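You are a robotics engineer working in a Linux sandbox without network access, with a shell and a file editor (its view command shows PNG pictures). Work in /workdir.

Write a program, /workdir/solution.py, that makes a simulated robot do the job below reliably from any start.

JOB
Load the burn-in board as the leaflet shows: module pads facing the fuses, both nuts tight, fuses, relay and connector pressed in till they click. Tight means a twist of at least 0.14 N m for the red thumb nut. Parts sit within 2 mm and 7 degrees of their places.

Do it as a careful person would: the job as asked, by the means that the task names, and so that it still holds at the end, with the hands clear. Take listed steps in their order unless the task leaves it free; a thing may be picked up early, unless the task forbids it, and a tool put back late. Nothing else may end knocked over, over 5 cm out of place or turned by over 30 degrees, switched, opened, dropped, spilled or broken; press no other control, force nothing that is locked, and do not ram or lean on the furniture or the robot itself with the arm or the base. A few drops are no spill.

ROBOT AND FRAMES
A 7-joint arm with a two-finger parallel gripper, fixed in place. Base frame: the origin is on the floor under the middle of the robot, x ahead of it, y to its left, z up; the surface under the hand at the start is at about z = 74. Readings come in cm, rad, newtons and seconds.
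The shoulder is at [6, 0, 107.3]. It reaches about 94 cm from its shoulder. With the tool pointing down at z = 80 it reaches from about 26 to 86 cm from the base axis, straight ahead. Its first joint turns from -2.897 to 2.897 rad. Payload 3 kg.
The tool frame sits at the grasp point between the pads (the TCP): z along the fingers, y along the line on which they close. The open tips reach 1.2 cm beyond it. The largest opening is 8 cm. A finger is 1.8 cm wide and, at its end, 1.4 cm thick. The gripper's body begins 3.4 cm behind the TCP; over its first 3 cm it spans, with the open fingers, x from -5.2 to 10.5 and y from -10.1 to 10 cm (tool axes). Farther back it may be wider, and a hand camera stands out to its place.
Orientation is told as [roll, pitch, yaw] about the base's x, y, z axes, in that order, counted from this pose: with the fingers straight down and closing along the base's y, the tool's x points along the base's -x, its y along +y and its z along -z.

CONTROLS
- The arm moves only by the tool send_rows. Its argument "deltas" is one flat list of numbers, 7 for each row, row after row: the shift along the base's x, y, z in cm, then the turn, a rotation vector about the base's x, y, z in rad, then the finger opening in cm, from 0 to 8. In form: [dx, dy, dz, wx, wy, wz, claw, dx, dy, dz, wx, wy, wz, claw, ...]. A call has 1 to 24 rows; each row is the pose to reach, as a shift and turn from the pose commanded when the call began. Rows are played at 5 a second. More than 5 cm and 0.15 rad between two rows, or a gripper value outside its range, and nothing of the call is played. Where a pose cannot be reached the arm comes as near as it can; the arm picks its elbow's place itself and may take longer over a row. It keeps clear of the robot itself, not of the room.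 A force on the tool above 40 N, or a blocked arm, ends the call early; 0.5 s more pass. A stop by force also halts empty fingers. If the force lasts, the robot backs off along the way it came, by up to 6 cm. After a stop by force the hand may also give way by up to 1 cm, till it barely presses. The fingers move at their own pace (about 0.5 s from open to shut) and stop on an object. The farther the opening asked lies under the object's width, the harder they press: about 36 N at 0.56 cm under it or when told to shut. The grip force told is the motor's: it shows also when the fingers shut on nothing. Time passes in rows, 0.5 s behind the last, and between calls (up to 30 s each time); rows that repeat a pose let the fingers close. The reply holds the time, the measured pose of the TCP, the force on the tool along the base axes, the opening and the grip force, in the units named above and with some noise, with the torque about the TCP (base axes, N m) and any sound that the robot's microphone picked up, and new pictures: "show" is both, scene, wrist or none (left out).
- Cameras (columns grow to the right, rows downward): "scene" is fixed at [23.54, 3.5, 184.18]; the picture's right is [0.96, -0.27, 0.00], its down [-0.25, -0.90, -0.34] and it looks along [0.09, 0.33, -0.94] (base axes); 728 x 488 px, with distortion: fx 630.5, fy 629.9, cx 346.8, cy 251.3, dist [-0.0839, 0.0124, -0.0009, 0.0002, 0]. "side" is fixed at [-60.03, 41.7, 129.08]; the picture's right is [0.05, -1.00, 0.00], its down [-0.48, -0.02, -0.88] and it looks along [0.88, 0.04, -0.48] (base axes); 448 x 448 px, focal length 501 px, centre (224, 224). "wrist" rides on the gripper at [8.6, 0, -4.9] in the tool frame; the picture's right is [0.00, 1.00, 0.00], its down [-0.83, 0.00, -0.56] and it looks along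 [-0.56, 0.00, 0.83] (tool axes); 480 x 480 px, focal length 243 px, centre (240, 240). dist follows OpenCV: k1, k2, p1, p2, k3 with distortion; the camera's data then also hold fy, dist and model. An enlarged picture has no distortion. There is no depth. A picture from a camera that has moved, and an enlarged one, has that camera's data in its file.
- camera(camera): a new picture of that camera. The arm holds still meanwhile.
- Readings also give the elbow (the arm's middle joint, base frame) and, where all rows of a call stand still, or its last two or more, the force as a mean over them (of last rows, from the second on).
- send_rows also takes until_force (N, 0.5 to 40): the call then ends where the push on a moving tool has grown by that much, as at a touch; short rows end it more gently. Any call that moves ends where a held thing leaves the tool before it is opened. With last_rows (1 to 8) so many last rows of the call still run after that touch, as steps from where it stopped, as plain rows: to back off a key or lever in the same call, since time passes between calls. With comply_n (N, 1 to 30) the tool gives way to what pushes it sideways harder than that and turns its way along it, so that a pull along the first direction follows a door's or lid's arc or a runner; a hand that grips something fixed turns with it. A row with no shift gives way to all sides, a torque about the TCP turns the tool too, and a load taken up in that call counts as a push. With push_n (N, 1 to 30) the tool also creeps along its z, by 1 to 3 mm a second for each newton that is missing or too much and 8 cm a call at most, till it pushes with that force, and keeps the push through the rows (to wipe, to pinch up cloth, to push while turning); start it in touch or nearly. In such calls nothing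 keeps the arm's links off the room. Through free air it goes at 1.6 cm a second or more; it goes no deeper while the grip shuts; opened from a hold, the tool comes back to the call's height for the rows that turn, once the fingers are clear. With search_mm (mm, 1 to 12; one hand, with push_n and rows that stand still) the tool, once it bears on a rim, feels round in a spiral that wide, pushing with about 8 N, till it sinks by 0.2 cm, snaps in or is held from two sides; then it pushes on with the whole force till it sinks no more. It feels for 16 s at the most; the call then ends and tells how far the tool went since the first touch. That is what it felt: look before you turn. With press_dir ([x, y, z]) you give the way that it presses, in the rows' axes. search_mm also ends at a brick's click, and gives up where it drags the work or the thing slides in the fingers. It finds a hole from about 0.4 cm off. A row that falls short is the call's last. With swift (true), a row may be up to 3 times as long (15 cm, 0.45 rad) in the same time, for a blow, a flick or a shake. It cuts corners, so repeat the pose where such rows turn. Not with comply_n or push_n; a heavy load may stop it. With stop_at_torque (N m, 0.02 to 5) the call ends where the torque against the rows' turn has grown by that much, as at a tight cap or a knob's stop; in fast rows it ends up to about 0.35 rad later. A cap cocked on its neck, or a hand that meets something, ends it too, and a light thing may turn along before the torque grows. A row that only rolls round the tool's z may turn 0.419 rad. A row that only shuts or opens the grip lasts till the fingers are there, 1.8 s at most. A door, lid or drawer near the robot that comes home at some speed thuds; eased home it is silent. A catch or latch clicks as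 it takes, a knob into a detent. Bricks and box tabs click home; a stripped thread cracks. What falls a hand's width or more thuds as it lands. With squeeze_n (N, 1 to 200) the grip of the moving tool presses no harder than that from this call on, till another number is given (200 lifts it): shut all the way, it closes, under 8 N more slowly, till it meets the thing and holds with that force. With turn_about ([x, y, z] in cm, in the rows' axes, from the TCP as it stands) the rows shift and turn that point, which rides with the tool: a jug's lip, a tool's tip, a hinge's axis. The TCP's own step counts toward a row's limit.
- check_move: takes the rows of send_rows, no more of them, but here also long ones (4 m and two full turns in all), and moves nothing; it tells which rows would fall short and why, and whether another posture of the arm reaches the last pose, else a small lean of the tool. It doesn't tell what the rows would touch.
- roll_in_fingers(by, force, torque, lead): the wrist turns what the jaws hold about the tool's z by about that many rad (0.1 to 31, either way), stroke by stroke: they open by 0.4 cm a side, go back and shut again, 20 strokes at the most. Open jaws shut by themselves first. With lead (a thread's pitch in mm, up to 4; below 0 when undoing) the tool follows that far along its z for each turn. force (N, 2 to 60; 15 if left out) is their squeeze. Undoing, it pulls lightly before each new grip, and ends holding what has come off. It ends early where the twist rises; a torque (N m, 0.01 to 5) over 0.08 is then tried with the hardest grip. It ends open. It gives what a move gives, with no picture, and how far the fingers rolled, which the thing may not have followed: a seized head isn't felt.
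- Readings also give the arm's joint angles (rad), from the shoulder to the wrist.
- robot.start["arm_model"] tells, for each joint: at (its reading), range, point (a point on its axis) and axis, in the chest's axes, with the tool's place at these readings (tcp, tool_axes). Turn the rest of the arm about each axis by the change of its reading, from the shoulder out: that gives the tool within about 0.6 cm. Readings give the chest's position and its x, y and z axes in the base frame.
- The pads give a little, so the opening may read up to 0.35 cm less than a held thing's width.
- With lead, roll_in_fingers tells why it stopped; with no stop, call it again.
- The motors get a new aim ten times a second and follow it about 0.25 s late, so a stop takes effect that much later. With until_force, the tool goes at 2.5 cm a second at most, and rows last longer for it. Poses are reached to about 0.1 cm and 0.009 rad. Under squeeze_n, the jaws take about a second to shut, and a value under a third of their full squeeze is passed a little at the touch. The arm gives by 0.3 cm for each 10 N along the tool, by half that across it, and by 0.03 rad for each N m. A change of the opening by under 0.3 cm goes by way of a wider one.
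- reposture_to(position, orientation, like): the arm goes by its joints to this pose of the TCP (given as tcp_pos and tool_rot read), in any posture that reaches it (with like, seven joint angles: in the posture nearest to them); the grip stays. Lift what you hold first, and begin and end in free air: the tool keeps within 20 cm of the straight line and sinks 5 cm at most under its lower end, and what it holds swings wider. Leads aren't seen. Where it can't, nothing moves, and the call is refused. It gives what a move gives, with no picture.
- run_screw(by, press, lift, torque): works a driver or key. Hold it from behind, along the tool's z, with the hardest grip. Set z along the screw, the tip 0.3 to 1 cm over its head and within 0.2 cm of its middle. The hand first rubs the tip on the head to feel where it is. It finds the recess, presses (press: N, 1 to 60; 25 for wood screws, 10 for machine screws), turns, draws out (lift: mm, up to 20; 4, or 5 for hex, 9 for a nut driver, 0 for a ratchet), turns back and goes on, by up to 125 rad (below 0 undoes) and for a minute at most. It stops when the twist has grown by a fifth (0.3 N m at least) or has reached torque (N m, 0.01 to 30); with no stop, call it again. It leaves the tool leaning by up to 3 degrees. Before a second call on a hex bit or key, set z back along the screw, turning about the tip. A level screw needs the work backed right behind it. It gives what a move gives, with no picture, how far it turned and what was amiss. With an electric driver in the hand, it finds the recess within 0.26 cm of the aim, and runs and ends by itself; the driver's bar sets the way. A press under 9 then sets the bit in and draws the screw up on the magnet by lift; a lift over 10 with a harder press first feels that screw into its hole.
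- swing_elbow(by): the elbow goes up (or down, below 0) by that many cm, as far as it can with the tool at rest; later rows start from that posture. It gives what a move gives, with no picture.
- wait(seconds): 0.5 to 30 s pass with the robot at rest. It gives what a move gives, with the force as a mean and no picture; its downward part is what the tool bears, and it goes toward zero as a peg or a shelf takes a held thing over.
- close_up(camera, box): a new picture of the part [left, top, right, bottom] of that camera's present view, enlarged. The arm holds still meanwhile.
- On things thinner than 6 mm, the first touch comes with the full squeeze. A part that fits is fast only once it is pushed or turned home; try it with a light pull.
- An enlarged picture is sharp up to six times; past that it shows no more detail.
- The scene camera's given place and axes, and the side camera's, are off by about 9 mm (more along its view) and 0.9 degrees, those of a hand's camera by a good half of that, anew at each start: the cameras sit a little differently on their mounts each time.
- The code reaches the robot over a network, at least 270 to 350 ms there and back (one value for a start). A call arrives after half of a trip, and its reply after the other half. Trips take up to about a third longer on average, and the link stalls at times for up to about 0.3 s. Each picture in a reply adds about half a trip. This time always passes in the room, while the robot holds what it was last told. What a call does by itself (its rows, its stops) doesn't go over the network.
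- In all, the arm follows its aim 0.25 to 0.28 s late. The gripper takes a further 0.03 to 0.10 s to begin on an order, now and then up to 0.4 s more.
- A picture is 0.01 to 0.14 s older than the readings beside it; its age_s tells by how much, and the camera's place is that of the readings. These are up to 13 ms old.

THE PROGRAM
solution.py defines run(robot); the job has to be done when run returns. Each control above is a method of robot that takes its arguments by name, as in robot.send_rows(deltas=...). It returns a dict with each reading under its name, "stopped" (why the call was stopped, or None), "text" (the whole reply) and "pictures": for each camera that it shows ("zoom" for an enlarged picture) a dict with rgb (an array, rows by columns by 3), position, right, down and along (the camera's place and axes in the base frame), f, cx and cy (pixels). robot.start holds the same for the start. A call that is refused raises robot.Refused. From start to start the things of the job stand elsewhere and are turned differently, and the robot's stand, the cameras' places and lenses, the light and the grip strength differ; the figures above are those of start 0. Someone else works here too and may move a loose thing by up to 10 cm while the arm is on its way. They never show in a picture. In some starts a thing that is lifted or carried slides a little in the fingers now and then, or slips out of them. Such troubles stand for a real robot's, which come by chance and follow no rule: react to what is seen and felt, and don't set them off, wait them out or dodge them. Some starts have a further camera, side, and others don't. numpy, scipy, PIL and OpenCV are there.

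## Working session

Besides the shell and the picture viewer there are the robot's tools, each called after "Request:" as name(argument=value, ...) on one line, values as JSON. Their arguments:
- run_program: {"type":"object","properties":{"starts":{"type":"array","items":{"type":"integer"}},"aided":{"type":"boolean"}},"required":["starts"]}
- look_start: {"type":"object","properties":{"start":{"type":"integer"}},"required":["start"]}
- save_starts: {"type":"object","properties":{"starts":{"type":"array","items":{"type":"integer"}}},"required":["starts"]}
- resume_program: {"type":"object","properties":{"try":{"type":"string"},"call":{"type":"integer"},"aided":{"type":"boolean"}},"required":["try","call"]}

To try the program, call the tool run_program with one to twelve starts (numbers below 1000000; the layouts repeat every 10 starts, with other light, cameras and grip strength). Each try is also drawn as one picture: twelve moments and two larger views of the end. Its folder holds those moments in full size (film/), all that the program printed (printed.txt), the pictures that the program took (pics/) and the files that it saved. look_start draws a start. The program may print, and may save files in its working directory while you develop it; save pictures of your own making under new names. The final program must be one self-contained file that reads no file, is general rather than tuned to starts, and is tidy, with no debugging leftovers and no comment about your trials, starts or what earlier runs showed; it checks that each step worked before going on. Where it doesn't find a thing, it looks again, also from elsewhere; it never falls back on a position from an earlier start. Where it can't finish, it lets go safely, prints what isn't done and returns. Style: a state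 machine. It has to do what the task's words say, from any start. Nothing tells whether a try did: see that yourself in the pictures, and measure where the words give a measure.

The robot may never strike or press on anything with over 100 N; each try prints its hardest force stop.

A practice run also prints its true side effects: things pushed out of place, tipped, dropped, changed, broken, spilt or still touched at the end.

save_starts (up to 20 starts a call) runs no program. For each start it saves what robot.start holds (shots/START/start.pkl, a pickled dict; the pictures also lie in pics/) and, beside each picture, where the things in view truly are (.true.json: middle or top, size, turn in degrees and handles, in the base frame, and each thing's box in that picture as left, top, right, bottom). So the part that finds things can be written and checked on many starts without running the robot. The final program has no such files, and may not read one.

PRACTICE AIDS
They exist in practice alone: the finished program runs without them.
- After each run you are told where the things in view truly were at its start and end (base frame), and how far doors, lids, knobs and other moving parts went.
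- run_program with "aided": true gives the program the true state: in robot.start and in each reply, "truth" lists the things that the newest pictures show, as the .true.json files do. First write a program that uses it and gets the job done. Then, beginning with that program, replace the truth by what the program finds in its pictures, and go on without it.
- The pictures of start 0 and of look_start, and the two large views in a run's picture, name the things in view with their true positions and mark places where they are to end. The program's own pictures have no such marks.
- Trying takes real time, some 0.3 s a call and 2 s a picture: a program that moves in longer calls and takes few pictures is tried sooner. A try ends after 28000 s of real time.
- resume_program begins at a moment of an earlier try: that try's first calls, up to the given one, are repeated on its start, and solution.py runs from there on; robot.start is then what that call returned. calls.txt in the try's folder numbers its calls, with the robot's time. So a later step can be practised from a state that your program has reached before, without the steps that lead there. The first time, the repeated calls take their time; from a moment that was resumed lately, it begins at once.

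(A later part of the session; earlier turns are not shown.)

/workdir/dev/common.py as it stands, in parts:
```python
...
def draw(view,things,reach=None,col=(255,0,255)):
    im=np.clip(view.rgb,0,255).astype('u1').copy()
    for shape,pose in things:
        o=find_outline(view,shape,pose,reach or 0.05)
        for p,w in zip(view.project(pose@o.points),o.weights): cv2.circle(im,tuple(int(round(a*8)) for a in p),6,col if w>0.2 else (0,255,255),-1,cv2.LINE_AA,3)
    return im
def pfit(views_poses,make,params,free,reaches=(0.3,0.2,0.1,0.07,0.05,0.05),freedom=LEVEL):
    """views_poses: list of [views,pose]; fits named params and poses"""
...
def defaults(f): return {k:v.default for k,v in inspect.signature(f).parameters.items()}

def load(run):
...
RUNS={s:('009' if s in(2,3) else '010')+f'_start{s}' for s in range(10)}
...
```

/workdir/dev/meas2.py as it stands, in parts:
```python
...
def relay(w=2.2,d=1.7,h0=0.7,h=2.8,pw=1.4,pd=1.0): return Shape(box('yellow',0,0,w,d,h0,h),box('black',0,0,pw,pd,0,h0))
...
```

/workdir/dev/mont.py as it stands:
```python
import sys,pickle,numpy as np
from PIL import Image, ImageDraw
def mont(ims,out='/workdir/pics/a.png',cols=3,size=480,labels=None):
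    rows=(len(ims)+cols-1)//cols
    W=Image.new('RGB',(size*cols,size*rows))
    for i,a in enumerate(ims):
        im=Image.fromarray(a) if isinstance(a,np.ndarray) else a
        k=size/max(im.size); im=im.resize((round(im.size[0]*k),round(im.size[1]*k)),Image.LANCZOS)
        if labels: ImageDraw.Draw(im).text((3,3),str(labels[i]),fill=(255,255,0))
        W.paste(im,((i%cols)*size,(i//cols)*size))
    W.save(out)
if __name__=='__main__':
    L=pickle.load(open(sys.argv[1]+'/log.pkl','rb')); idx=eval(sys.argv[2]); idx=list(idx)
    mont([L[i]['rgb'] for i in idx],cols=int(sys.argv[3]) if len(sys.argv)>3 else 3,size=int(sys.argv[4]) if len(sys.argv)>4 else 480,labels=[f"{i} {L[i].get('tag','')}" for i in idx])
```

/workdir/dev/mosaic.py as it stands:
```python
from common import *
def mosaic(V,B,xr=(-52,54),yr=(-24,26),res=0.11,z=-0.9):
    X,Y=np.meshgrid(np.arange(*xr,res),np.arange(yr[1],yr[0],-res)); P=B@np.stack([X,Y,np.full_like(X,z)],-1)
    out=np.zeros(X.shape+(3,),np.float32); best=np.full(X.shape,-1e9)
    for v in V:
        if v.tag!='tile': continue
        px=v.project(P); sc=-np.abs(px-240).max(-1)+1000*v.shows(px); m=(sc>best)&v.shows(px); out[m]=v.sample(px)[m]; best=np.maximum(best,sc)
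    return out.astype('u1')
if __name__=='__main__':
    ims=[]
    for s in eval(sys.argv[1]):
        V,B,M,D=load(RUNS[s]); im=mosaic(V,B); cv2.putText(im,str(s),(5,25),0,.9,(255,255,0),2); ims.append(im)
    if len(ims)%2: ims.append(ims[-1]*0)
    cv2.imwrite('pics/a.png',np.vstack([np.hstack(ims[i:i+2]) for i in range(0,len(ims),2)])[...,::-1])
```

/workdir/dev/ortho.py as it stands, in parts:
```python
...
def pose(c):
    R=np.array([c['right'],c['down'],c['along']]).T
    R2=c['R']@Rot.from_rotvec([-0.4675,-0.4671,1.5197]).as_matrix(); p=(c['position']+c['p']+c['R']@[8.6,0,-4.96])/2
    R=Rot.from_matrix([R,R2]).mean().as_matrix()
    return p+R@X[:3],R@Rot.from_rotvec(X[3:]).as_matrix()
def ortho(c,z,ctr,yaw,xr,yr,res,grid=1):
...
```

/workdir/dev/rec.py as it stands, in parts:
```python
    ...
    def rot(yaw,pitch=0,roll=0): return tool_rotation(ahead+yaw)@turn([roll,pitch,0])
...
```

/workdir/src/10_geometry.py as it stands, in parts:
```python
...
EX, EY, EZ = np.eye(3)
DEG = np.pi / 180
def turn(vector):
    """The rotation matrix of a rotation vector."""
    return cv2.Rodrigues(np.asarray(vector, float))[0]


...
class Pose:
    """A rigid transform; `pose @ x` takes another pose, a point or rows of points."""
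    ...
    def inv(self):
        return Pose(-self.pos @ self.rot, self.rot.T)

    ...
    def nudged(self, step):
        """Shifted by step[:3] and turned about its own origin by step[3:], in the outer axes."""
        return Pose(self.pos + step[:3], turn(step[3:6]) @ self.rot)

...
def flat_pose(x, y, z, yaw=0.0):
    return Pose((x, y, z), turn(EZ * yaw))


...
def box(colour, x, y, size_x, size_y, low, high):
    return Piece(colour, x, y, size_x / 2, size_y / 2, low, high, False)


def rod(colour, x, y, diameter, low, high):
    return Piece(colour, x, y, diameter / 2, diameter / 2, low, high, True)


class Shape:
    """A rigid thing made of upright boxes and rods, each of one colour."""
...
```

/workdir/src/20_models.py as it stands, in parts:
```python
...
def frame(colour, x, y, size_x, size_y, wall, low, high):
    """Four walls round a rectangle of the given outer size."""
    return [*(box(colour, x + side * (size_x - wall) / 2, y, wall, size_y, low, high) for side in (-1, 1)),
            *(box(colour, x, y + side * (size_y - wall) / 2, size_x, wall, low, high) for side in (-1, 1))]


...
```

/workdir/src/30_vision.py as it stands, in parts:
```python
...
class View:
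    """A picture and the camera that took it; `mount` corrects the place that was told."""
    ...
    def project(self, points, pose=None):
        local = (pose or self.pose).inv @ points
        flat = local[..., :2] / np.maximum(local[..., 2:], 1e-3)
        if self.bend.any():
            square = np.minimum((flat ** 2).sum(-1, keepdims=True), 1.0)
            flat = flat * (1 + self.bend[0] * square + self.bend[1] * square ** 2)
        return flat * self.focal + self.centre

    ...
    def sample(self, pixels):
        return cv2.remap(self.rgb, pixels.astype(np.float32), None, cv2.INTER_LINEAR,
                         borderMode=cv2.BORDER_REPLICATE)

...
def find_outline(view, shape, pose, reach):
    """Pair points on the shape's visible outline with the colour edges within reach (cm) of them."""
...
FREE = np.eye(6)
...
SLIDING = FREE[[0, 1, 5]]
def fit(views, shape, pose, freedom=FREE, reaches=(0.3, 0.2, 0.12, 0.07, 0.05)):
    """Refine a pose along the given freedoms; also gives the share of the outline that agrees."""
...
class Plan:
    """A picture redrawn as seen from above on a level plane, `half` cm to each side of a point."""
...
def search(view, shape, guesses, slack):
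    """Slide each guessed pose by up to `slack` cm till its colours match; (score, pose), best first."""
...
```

View /workdir/pics/b.png

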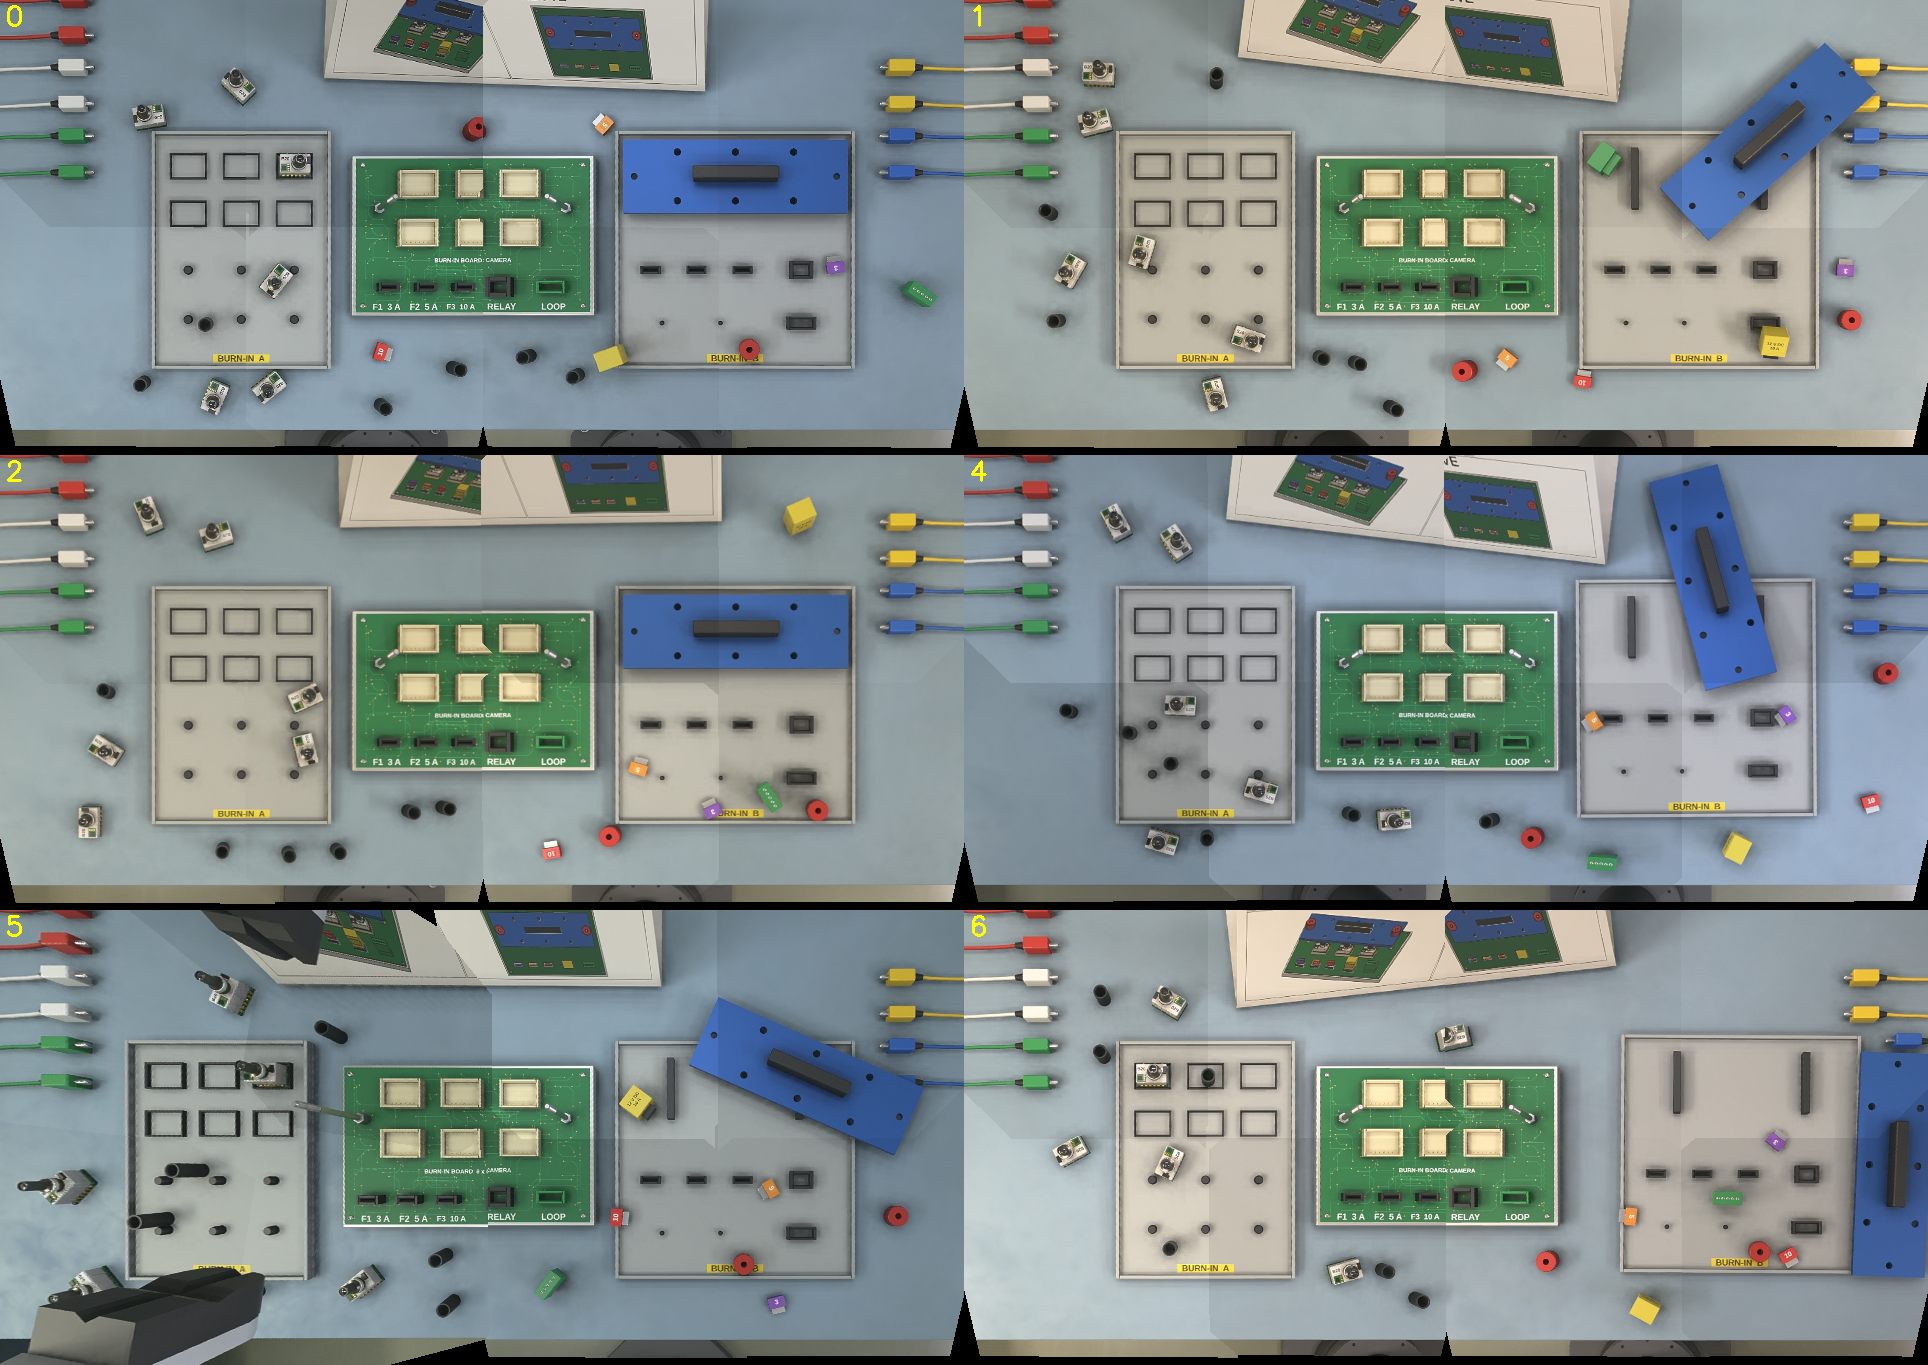

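View /workdir/pics/a.png

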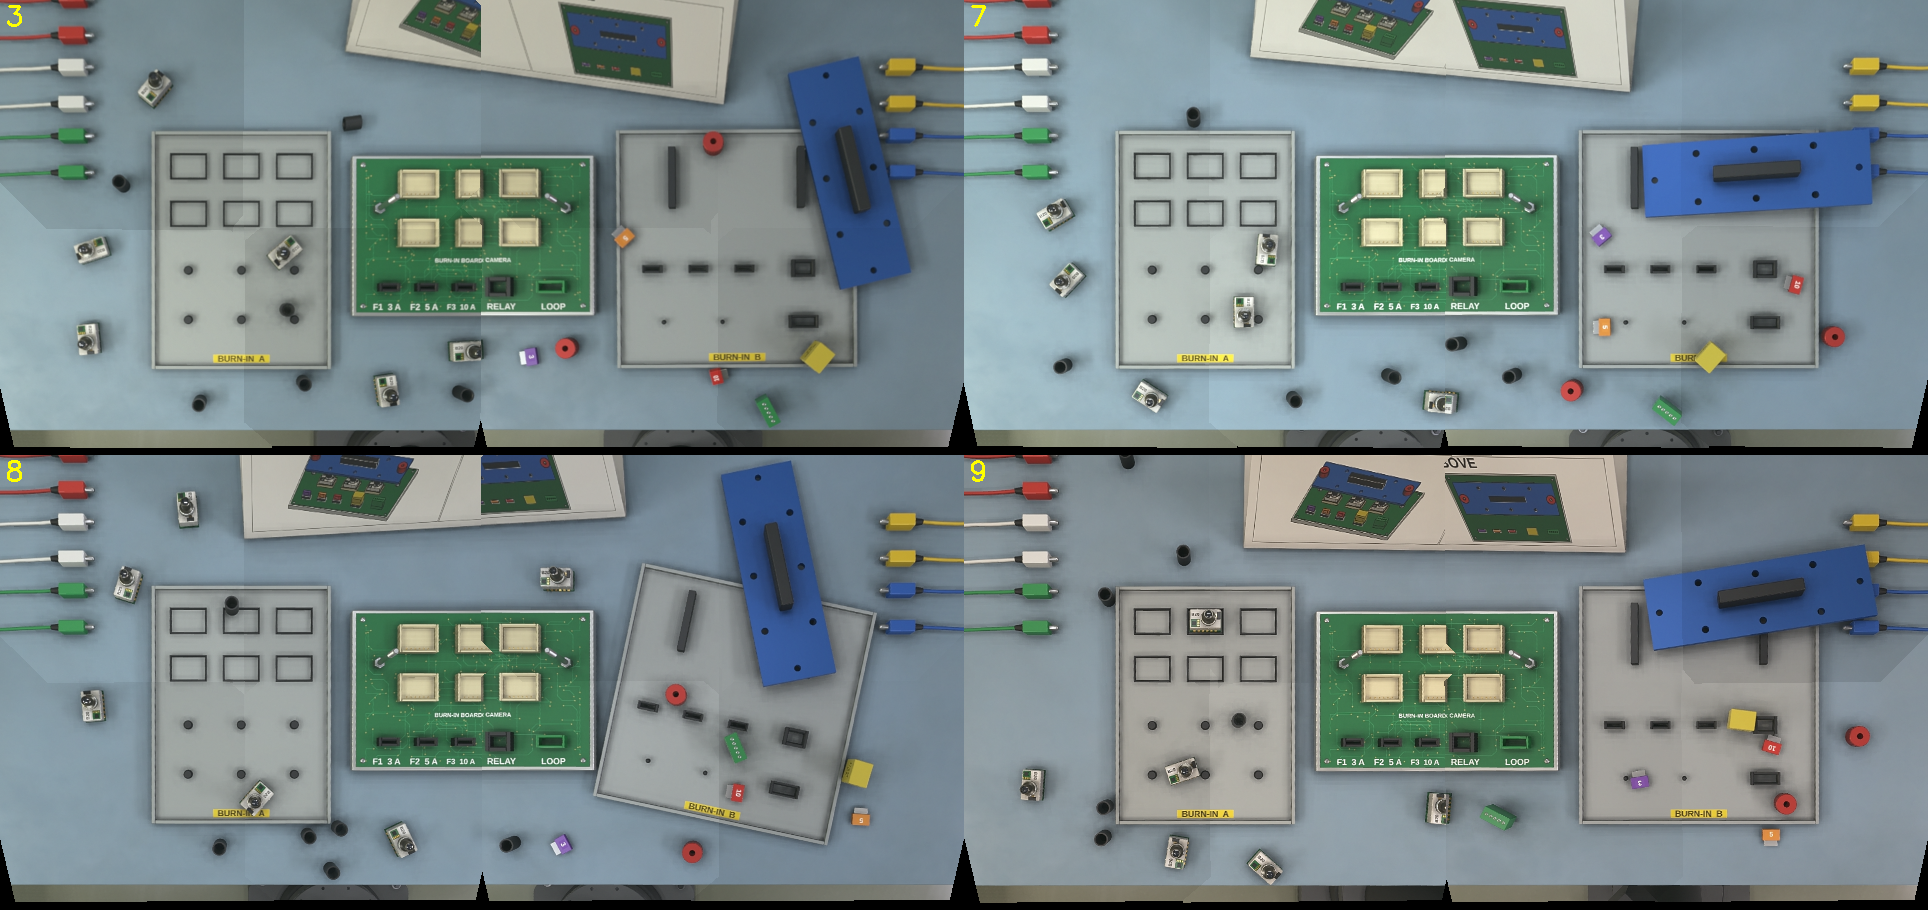

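```bash
cd /workdir
cat > dev/t8.py <<'EOF'
from common import *
import ortho
L5=pickle.load(open('runs/005_start2/log.pkl','rb'))
def V5(c):
    p,R=ortho.pose(c); return View(c,Pose(p,R))
def A(w=19.6,d=26,rim=1.0,fx=5.85,fy0=2.2+1.75,fy1=7.45+1.75,fw=4.0,fd=2.8,fh=.9,wall=.2,py0=-4.05+1.75,py1=-9.4+1.75,D=1.0,ph=1.0):
    return Shape(box("grey",0,0,w,d,0,.5),*frame("grey",0,0,w,d,.4,.5,rim),*[p for i in(-1,0,1) for y in(fy0,fy1) for p in frame('black',i*fx,y,fw,fd,wall,.5,fh)],*[rod('black',i*fx,y,D,.5,ph) for i in(-1,0,1) for y in(py0,py1)])
def Bt(w=26.3,d=26,rim=1.0,hx=-4.3,hp=5.05,hy=-2.2,fw=2.2,fd=.85,fh=1.2,rx=7.2,rw=2.6,rd=2.0,rh=1.2,ly=-8.1,lw=3.2,ld=1.4,lh=1.2,nx0=-8.1,nx1=-1.6,D=.5,ph=1.1,ax=7.1,ay=8,aw=.8,ad=6.6,ah=1.4):
    return Shape(box("grey",0,0,w,d,0,.5),*frame("grey",0,0,w,d,.4,.5,rim),*[box('black',hx+i*hp,hy,fw,fd,.5,fh) for i in(-1,0,1)],box('black',rx,hy,rw,rd,.5,rh),box('black',rx,ly,lw,ld,.5,lh),*[rod('black',x,ly,D,.5,ph) for x in(nx0,nx1)],*[box('black',i*ax,ay,aw,ad,.5,ah) for i in(-1,1)])
ims=[]
for f,x,ex,sel in((A,-25.4,L5[15:18],(1,3,5,7)),(Bt,28,L5[18:21],(3,4,6,8))):
    vp=[]
    for s in sel:
        V,B,M,D=load(RUNS[s]); vs=[v for v in V if v.tag in('tile','cal')]; T=B@Pose((x,-1.5,-1.42))
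        v=[v for v in V if v.tag=='wide'][int(x>0 )]
        if not(s==5 and x<0): sc,T=search(v,f(),[T.nudged(np.r_[0,0,0,0,0,a*DEG]) for a in range(-20,21,2)],7)[0]
        T,sh=fit(vs,f(),T,SLIDING,(.5,.3,.2)); print(s,round(sh,2),(B.inv@T).pos); vp.append([vs,T])
    if x<0: vp.append([[V5(c) for c in ex],flat_pose(31.807,43.133,74,-45*DEG)@Pose((x,-1.5,0))])
    P=pfit(vp,f,defaults(f),list(defaults(f)),reaches=(.3,.2,.15,.1,.08),freedom=SLIDING)
    vs,T=vp[1]; vs=sorted(vs,key=lambda v:-find_outline(v,f(**P),T,.1).expected)[:2]
    ims+=[draw(v,[(f(**P),T)],.1) for v in vs]
mont(ims,cols=4,size=480)
EOF
python3 dev/t8.py
```

```text
1 0.86 [-25.514  -1.478  -1.42 ]
3 0.83 [-25.51   -1.476  -1.42 ]
5 0.31 [-25.451  -1.47   -1.42 ]
7 0.8 [-25.518  -1.454  -1.42 ]
{'w': 19.605, 'd': 26.004, 'rim': 0.806, 'fx': 5.808, 'fy0': 4.01, 'fy1': 9.22, 'fw': 4.01, 'fd': 2.822, 'fh': 0.757, 'wall': 0.144, 'py0': -2.198, 'py1': -7.599, 'D': 0.954, 'ph': 1.004} med 0.0204 share 0.56 [(array([46.521, 33.447, 74.046]), -89.99), (array([67.139, -5.639, 74.001]), -135.06), (array([16.058, 70.874, 74.031]), -45.01)]
3 0.61 [29.049 -1.353 -1.42 ]
4 0.7 [28.583 -0.728 -1.42 ]
6 0.74 [33.415 -0.837 -1.42 ]
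8 0.63 [28.858 -1.458 -1.42 ]
{'w': 26.343, 'd': 26.155, 'rim': 0.541, 'hx': -4.21, 'hp': 4.995, 'hy': -2.247, 'fw': 2.136, 'fd': 0.82, 'fh': 1.309, 'rx': 7.18, 'rw': 2.491, 'rd': 1.89, 'rh': 1.367, 'ly': -8.044, 'lw': 3.098, 'ld': 1.396, 'lh': 1.384, 'nx0': -8.02, 'nx1': -1.618, 'D': 0.474, 'ph': 0.996, 'ax': 7.008, 'ay': 7.665, 'aw': 0.768, 'ad': 6.525, 'ah': 1.408} med 0.0209 share 0.58 [(array([ 28.717, -44.286,  74.001]), -134.67), (array([ 47.329, -15.505,  74.038]), -89.59), (array([ 52.24 , -15.4  ,  74.025]), -90.32)]
```

View /workdir/pics/a.png

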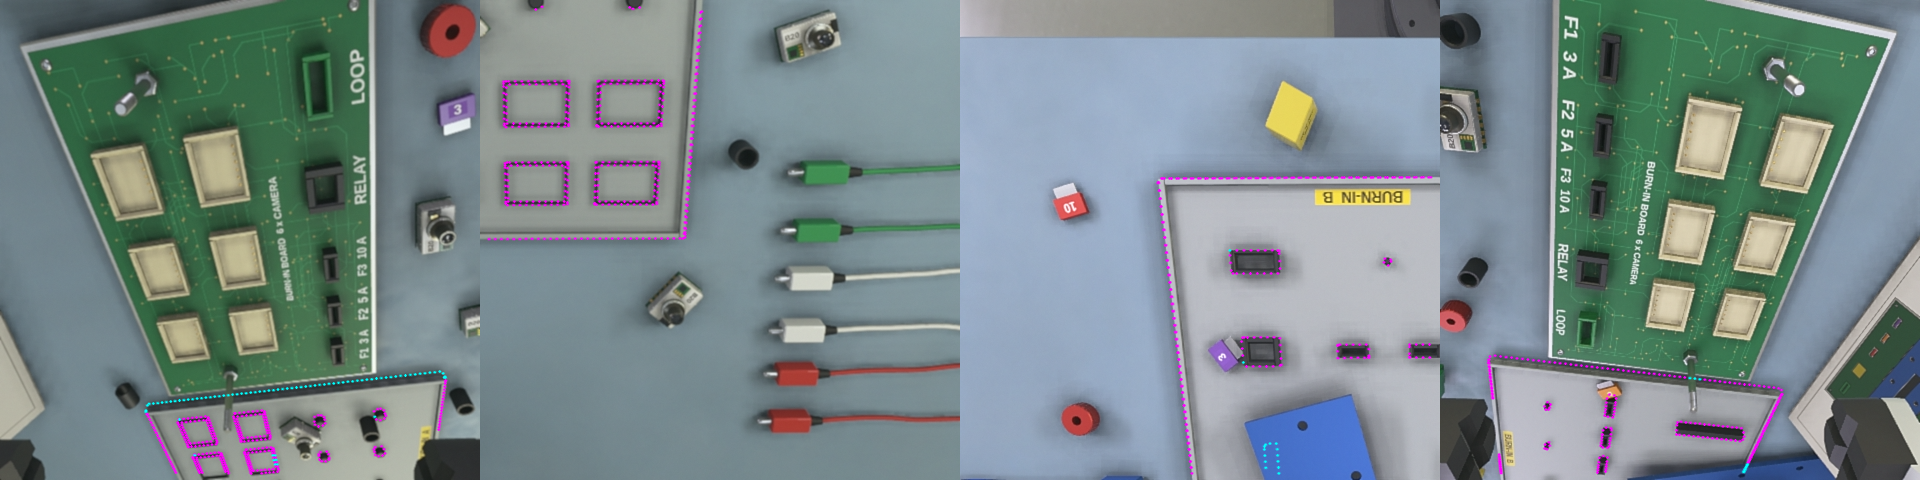

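```bash
cd /workdir; cat > dev/t9.py <<'EOF'
from common import *
for s in range(10):
    V,B,M,D=load(RUNS[s]); v=V[0]
    pl=Plan(v,B@(0,-1,-1.42),20,3); m=pl.seen&(np.abs((B.inv@pl.points)[...,1]+1)>11)&(np.abs((B.inv@pl.points)[...,1]+1)<17)&(np.abs((B.inv@pl.points)[...,0])<14)
    t=np.median(pl.rgb[m],0); g=np.array([128,143,150])/t
    def col(p,v=v): return np.median(v.sample(v.project(B@(np.array(p)+np.random.uniform(-1,1,(1,50,3))*[.8,.8,0])))[0],0)
    print(s,t,'tray',(col((-18,-1,-.9))*g).round(),'leaf',(col((5,21,3))*g).round(),'pcb',(col((0,-2.5,0))*g).round(),'sock',(col((-.4,.2,0.2))*g).round())
def Lf(w=42,h=29.7): return Shape(box('cream',0,h/2,w,h,-.1,0))
ims=[]
for s,x,y,yaw in((0,4.6,17,-2),(3,6.8,17.3,-7.5),(9,4,16,0)):
    V,B,M,D=load(RUNS[s]); vs=[v for v in V if v.tag in('wide','first','tile')]
    T=B@flat_pose(x,y,-1.42,yaw*DEG)@Pose(rot=turn(EX*62*DEG))
    vp=[[vs,T]]; P=pfit(vp,Lf,defaults(Lf),['w','h'],reaches=(3,2,2,1,1,.5,.3),freedom=FREE); T=B.inv@vp[0][1]; print(T.pos,T.rot[:,1],np.degrees(np.arcsin(T.rot[2,1])))
    ims+=[draw(v,[(Lf(**P),vp[0][1])],.3) for v in vs if v.tag!='tile'][::2]
mont(ims,cols=3,size=400)
EOF
python3 dev/t9.py; cp pics/a.png pics/b.png; python3 - <<'EOF'
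import sys; sys.path.insert(0,'/workdir/dev')
from mont import *
L4=pickle.load(open('/workdir/runs/004_start2/log.pkl','rb')); L5=pickle.load(open('/workdir/runs/005_start2/log.pkl','rb'))
mont([L5[i]['rgb'] for i in (0,3,4,6,9,13)]+[L4[i]['rgb'] for i in (16,17,21,23,24,25,27,28,19)],cols=5,size=380)
EOF
```

```text
0 [141.479 160.991 176.155] tray [165. 167. 159.] leaf [190. 184. 168.] pcb [ 61. 113.  75.] sock [206. 195. 156.]
1 [153.    164.    163.659] tray [157. 157. 150.] leaf [61. 67. 78.] pcb [ 63. 108.  70.] sock [197. 187. 156.]
2 [153.166 167.    168.123] tray [118. 115. 108.] leaf [188. 182. 172.] pcb [ 67. 111.  75.] sock [197. 187. 153.]
3 [116.707 135.    143.438] tray [147. 148. 140.] leaf [201. 192. 174.] pcb [ 62. 112.  74.] sock [211. 198. 155.]
4 [131.045 147.787 165.085] tray [159. 160. 151.] leaf [52. 71. 99.] pcb [ 70. 115.  80.] sock [208. 197. 160.]
5 [120.254 139.939 151.375] tray [143. 145. 140.] leaf [71. 66. 82.] pcb [ 61. 111.  74.] sock [217. 203. 161.]
6 [157.523 168.339 173.822] tray [165. 166. 157.] leaf [ 51.  68. 102.] pcb [ 64. 113.  76.] sock [204. 196. 159.]
7 [132.412 154.978 167.406] tray [113. 112. 105.] leaf [190. 182. 165.] pcb [ 68. 114.  79.] sock [207. 194. 153.]
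8 [129.    148.664 162.119] tray [163. 165. 156.] leaf [51. 69. 98.] pcb [ 64. 112.  75.] sock [209. 196. 155.]
9 [138.616 151.945 160.611] tray [164. 165. 157.] leaf [66. 72. 86.] pcb [ 61. 111.  75.] sock [212. 201. 160.]
{'w': 42.037, 'h': 30.019} med 0.0377 share 0.43 [(array([46.924, 51.79 , 74.614]), -47.01)]
[ 4.531 16.764 -0.865] [0.018 0.496 0.868] 60.256013040365325
{'w': 42.061, 'h': 30.064} med 0.0198 share 0.7 [(array([ 57.721, -41.872,  74.562]), -143.07)]
[ 6.758 17.491 -0.859] [0.07  0.49  0.869] 60.319190667322424
{'w': 40.408, 'h': 28.551} med 0.0374 share 0.33 [(array([ 57.268, -25.692,  74.313]), -136.01)]
[ 0.633 15.701 -1.103] [0.001 0.494 0.87 ] 60.42079433533479
```

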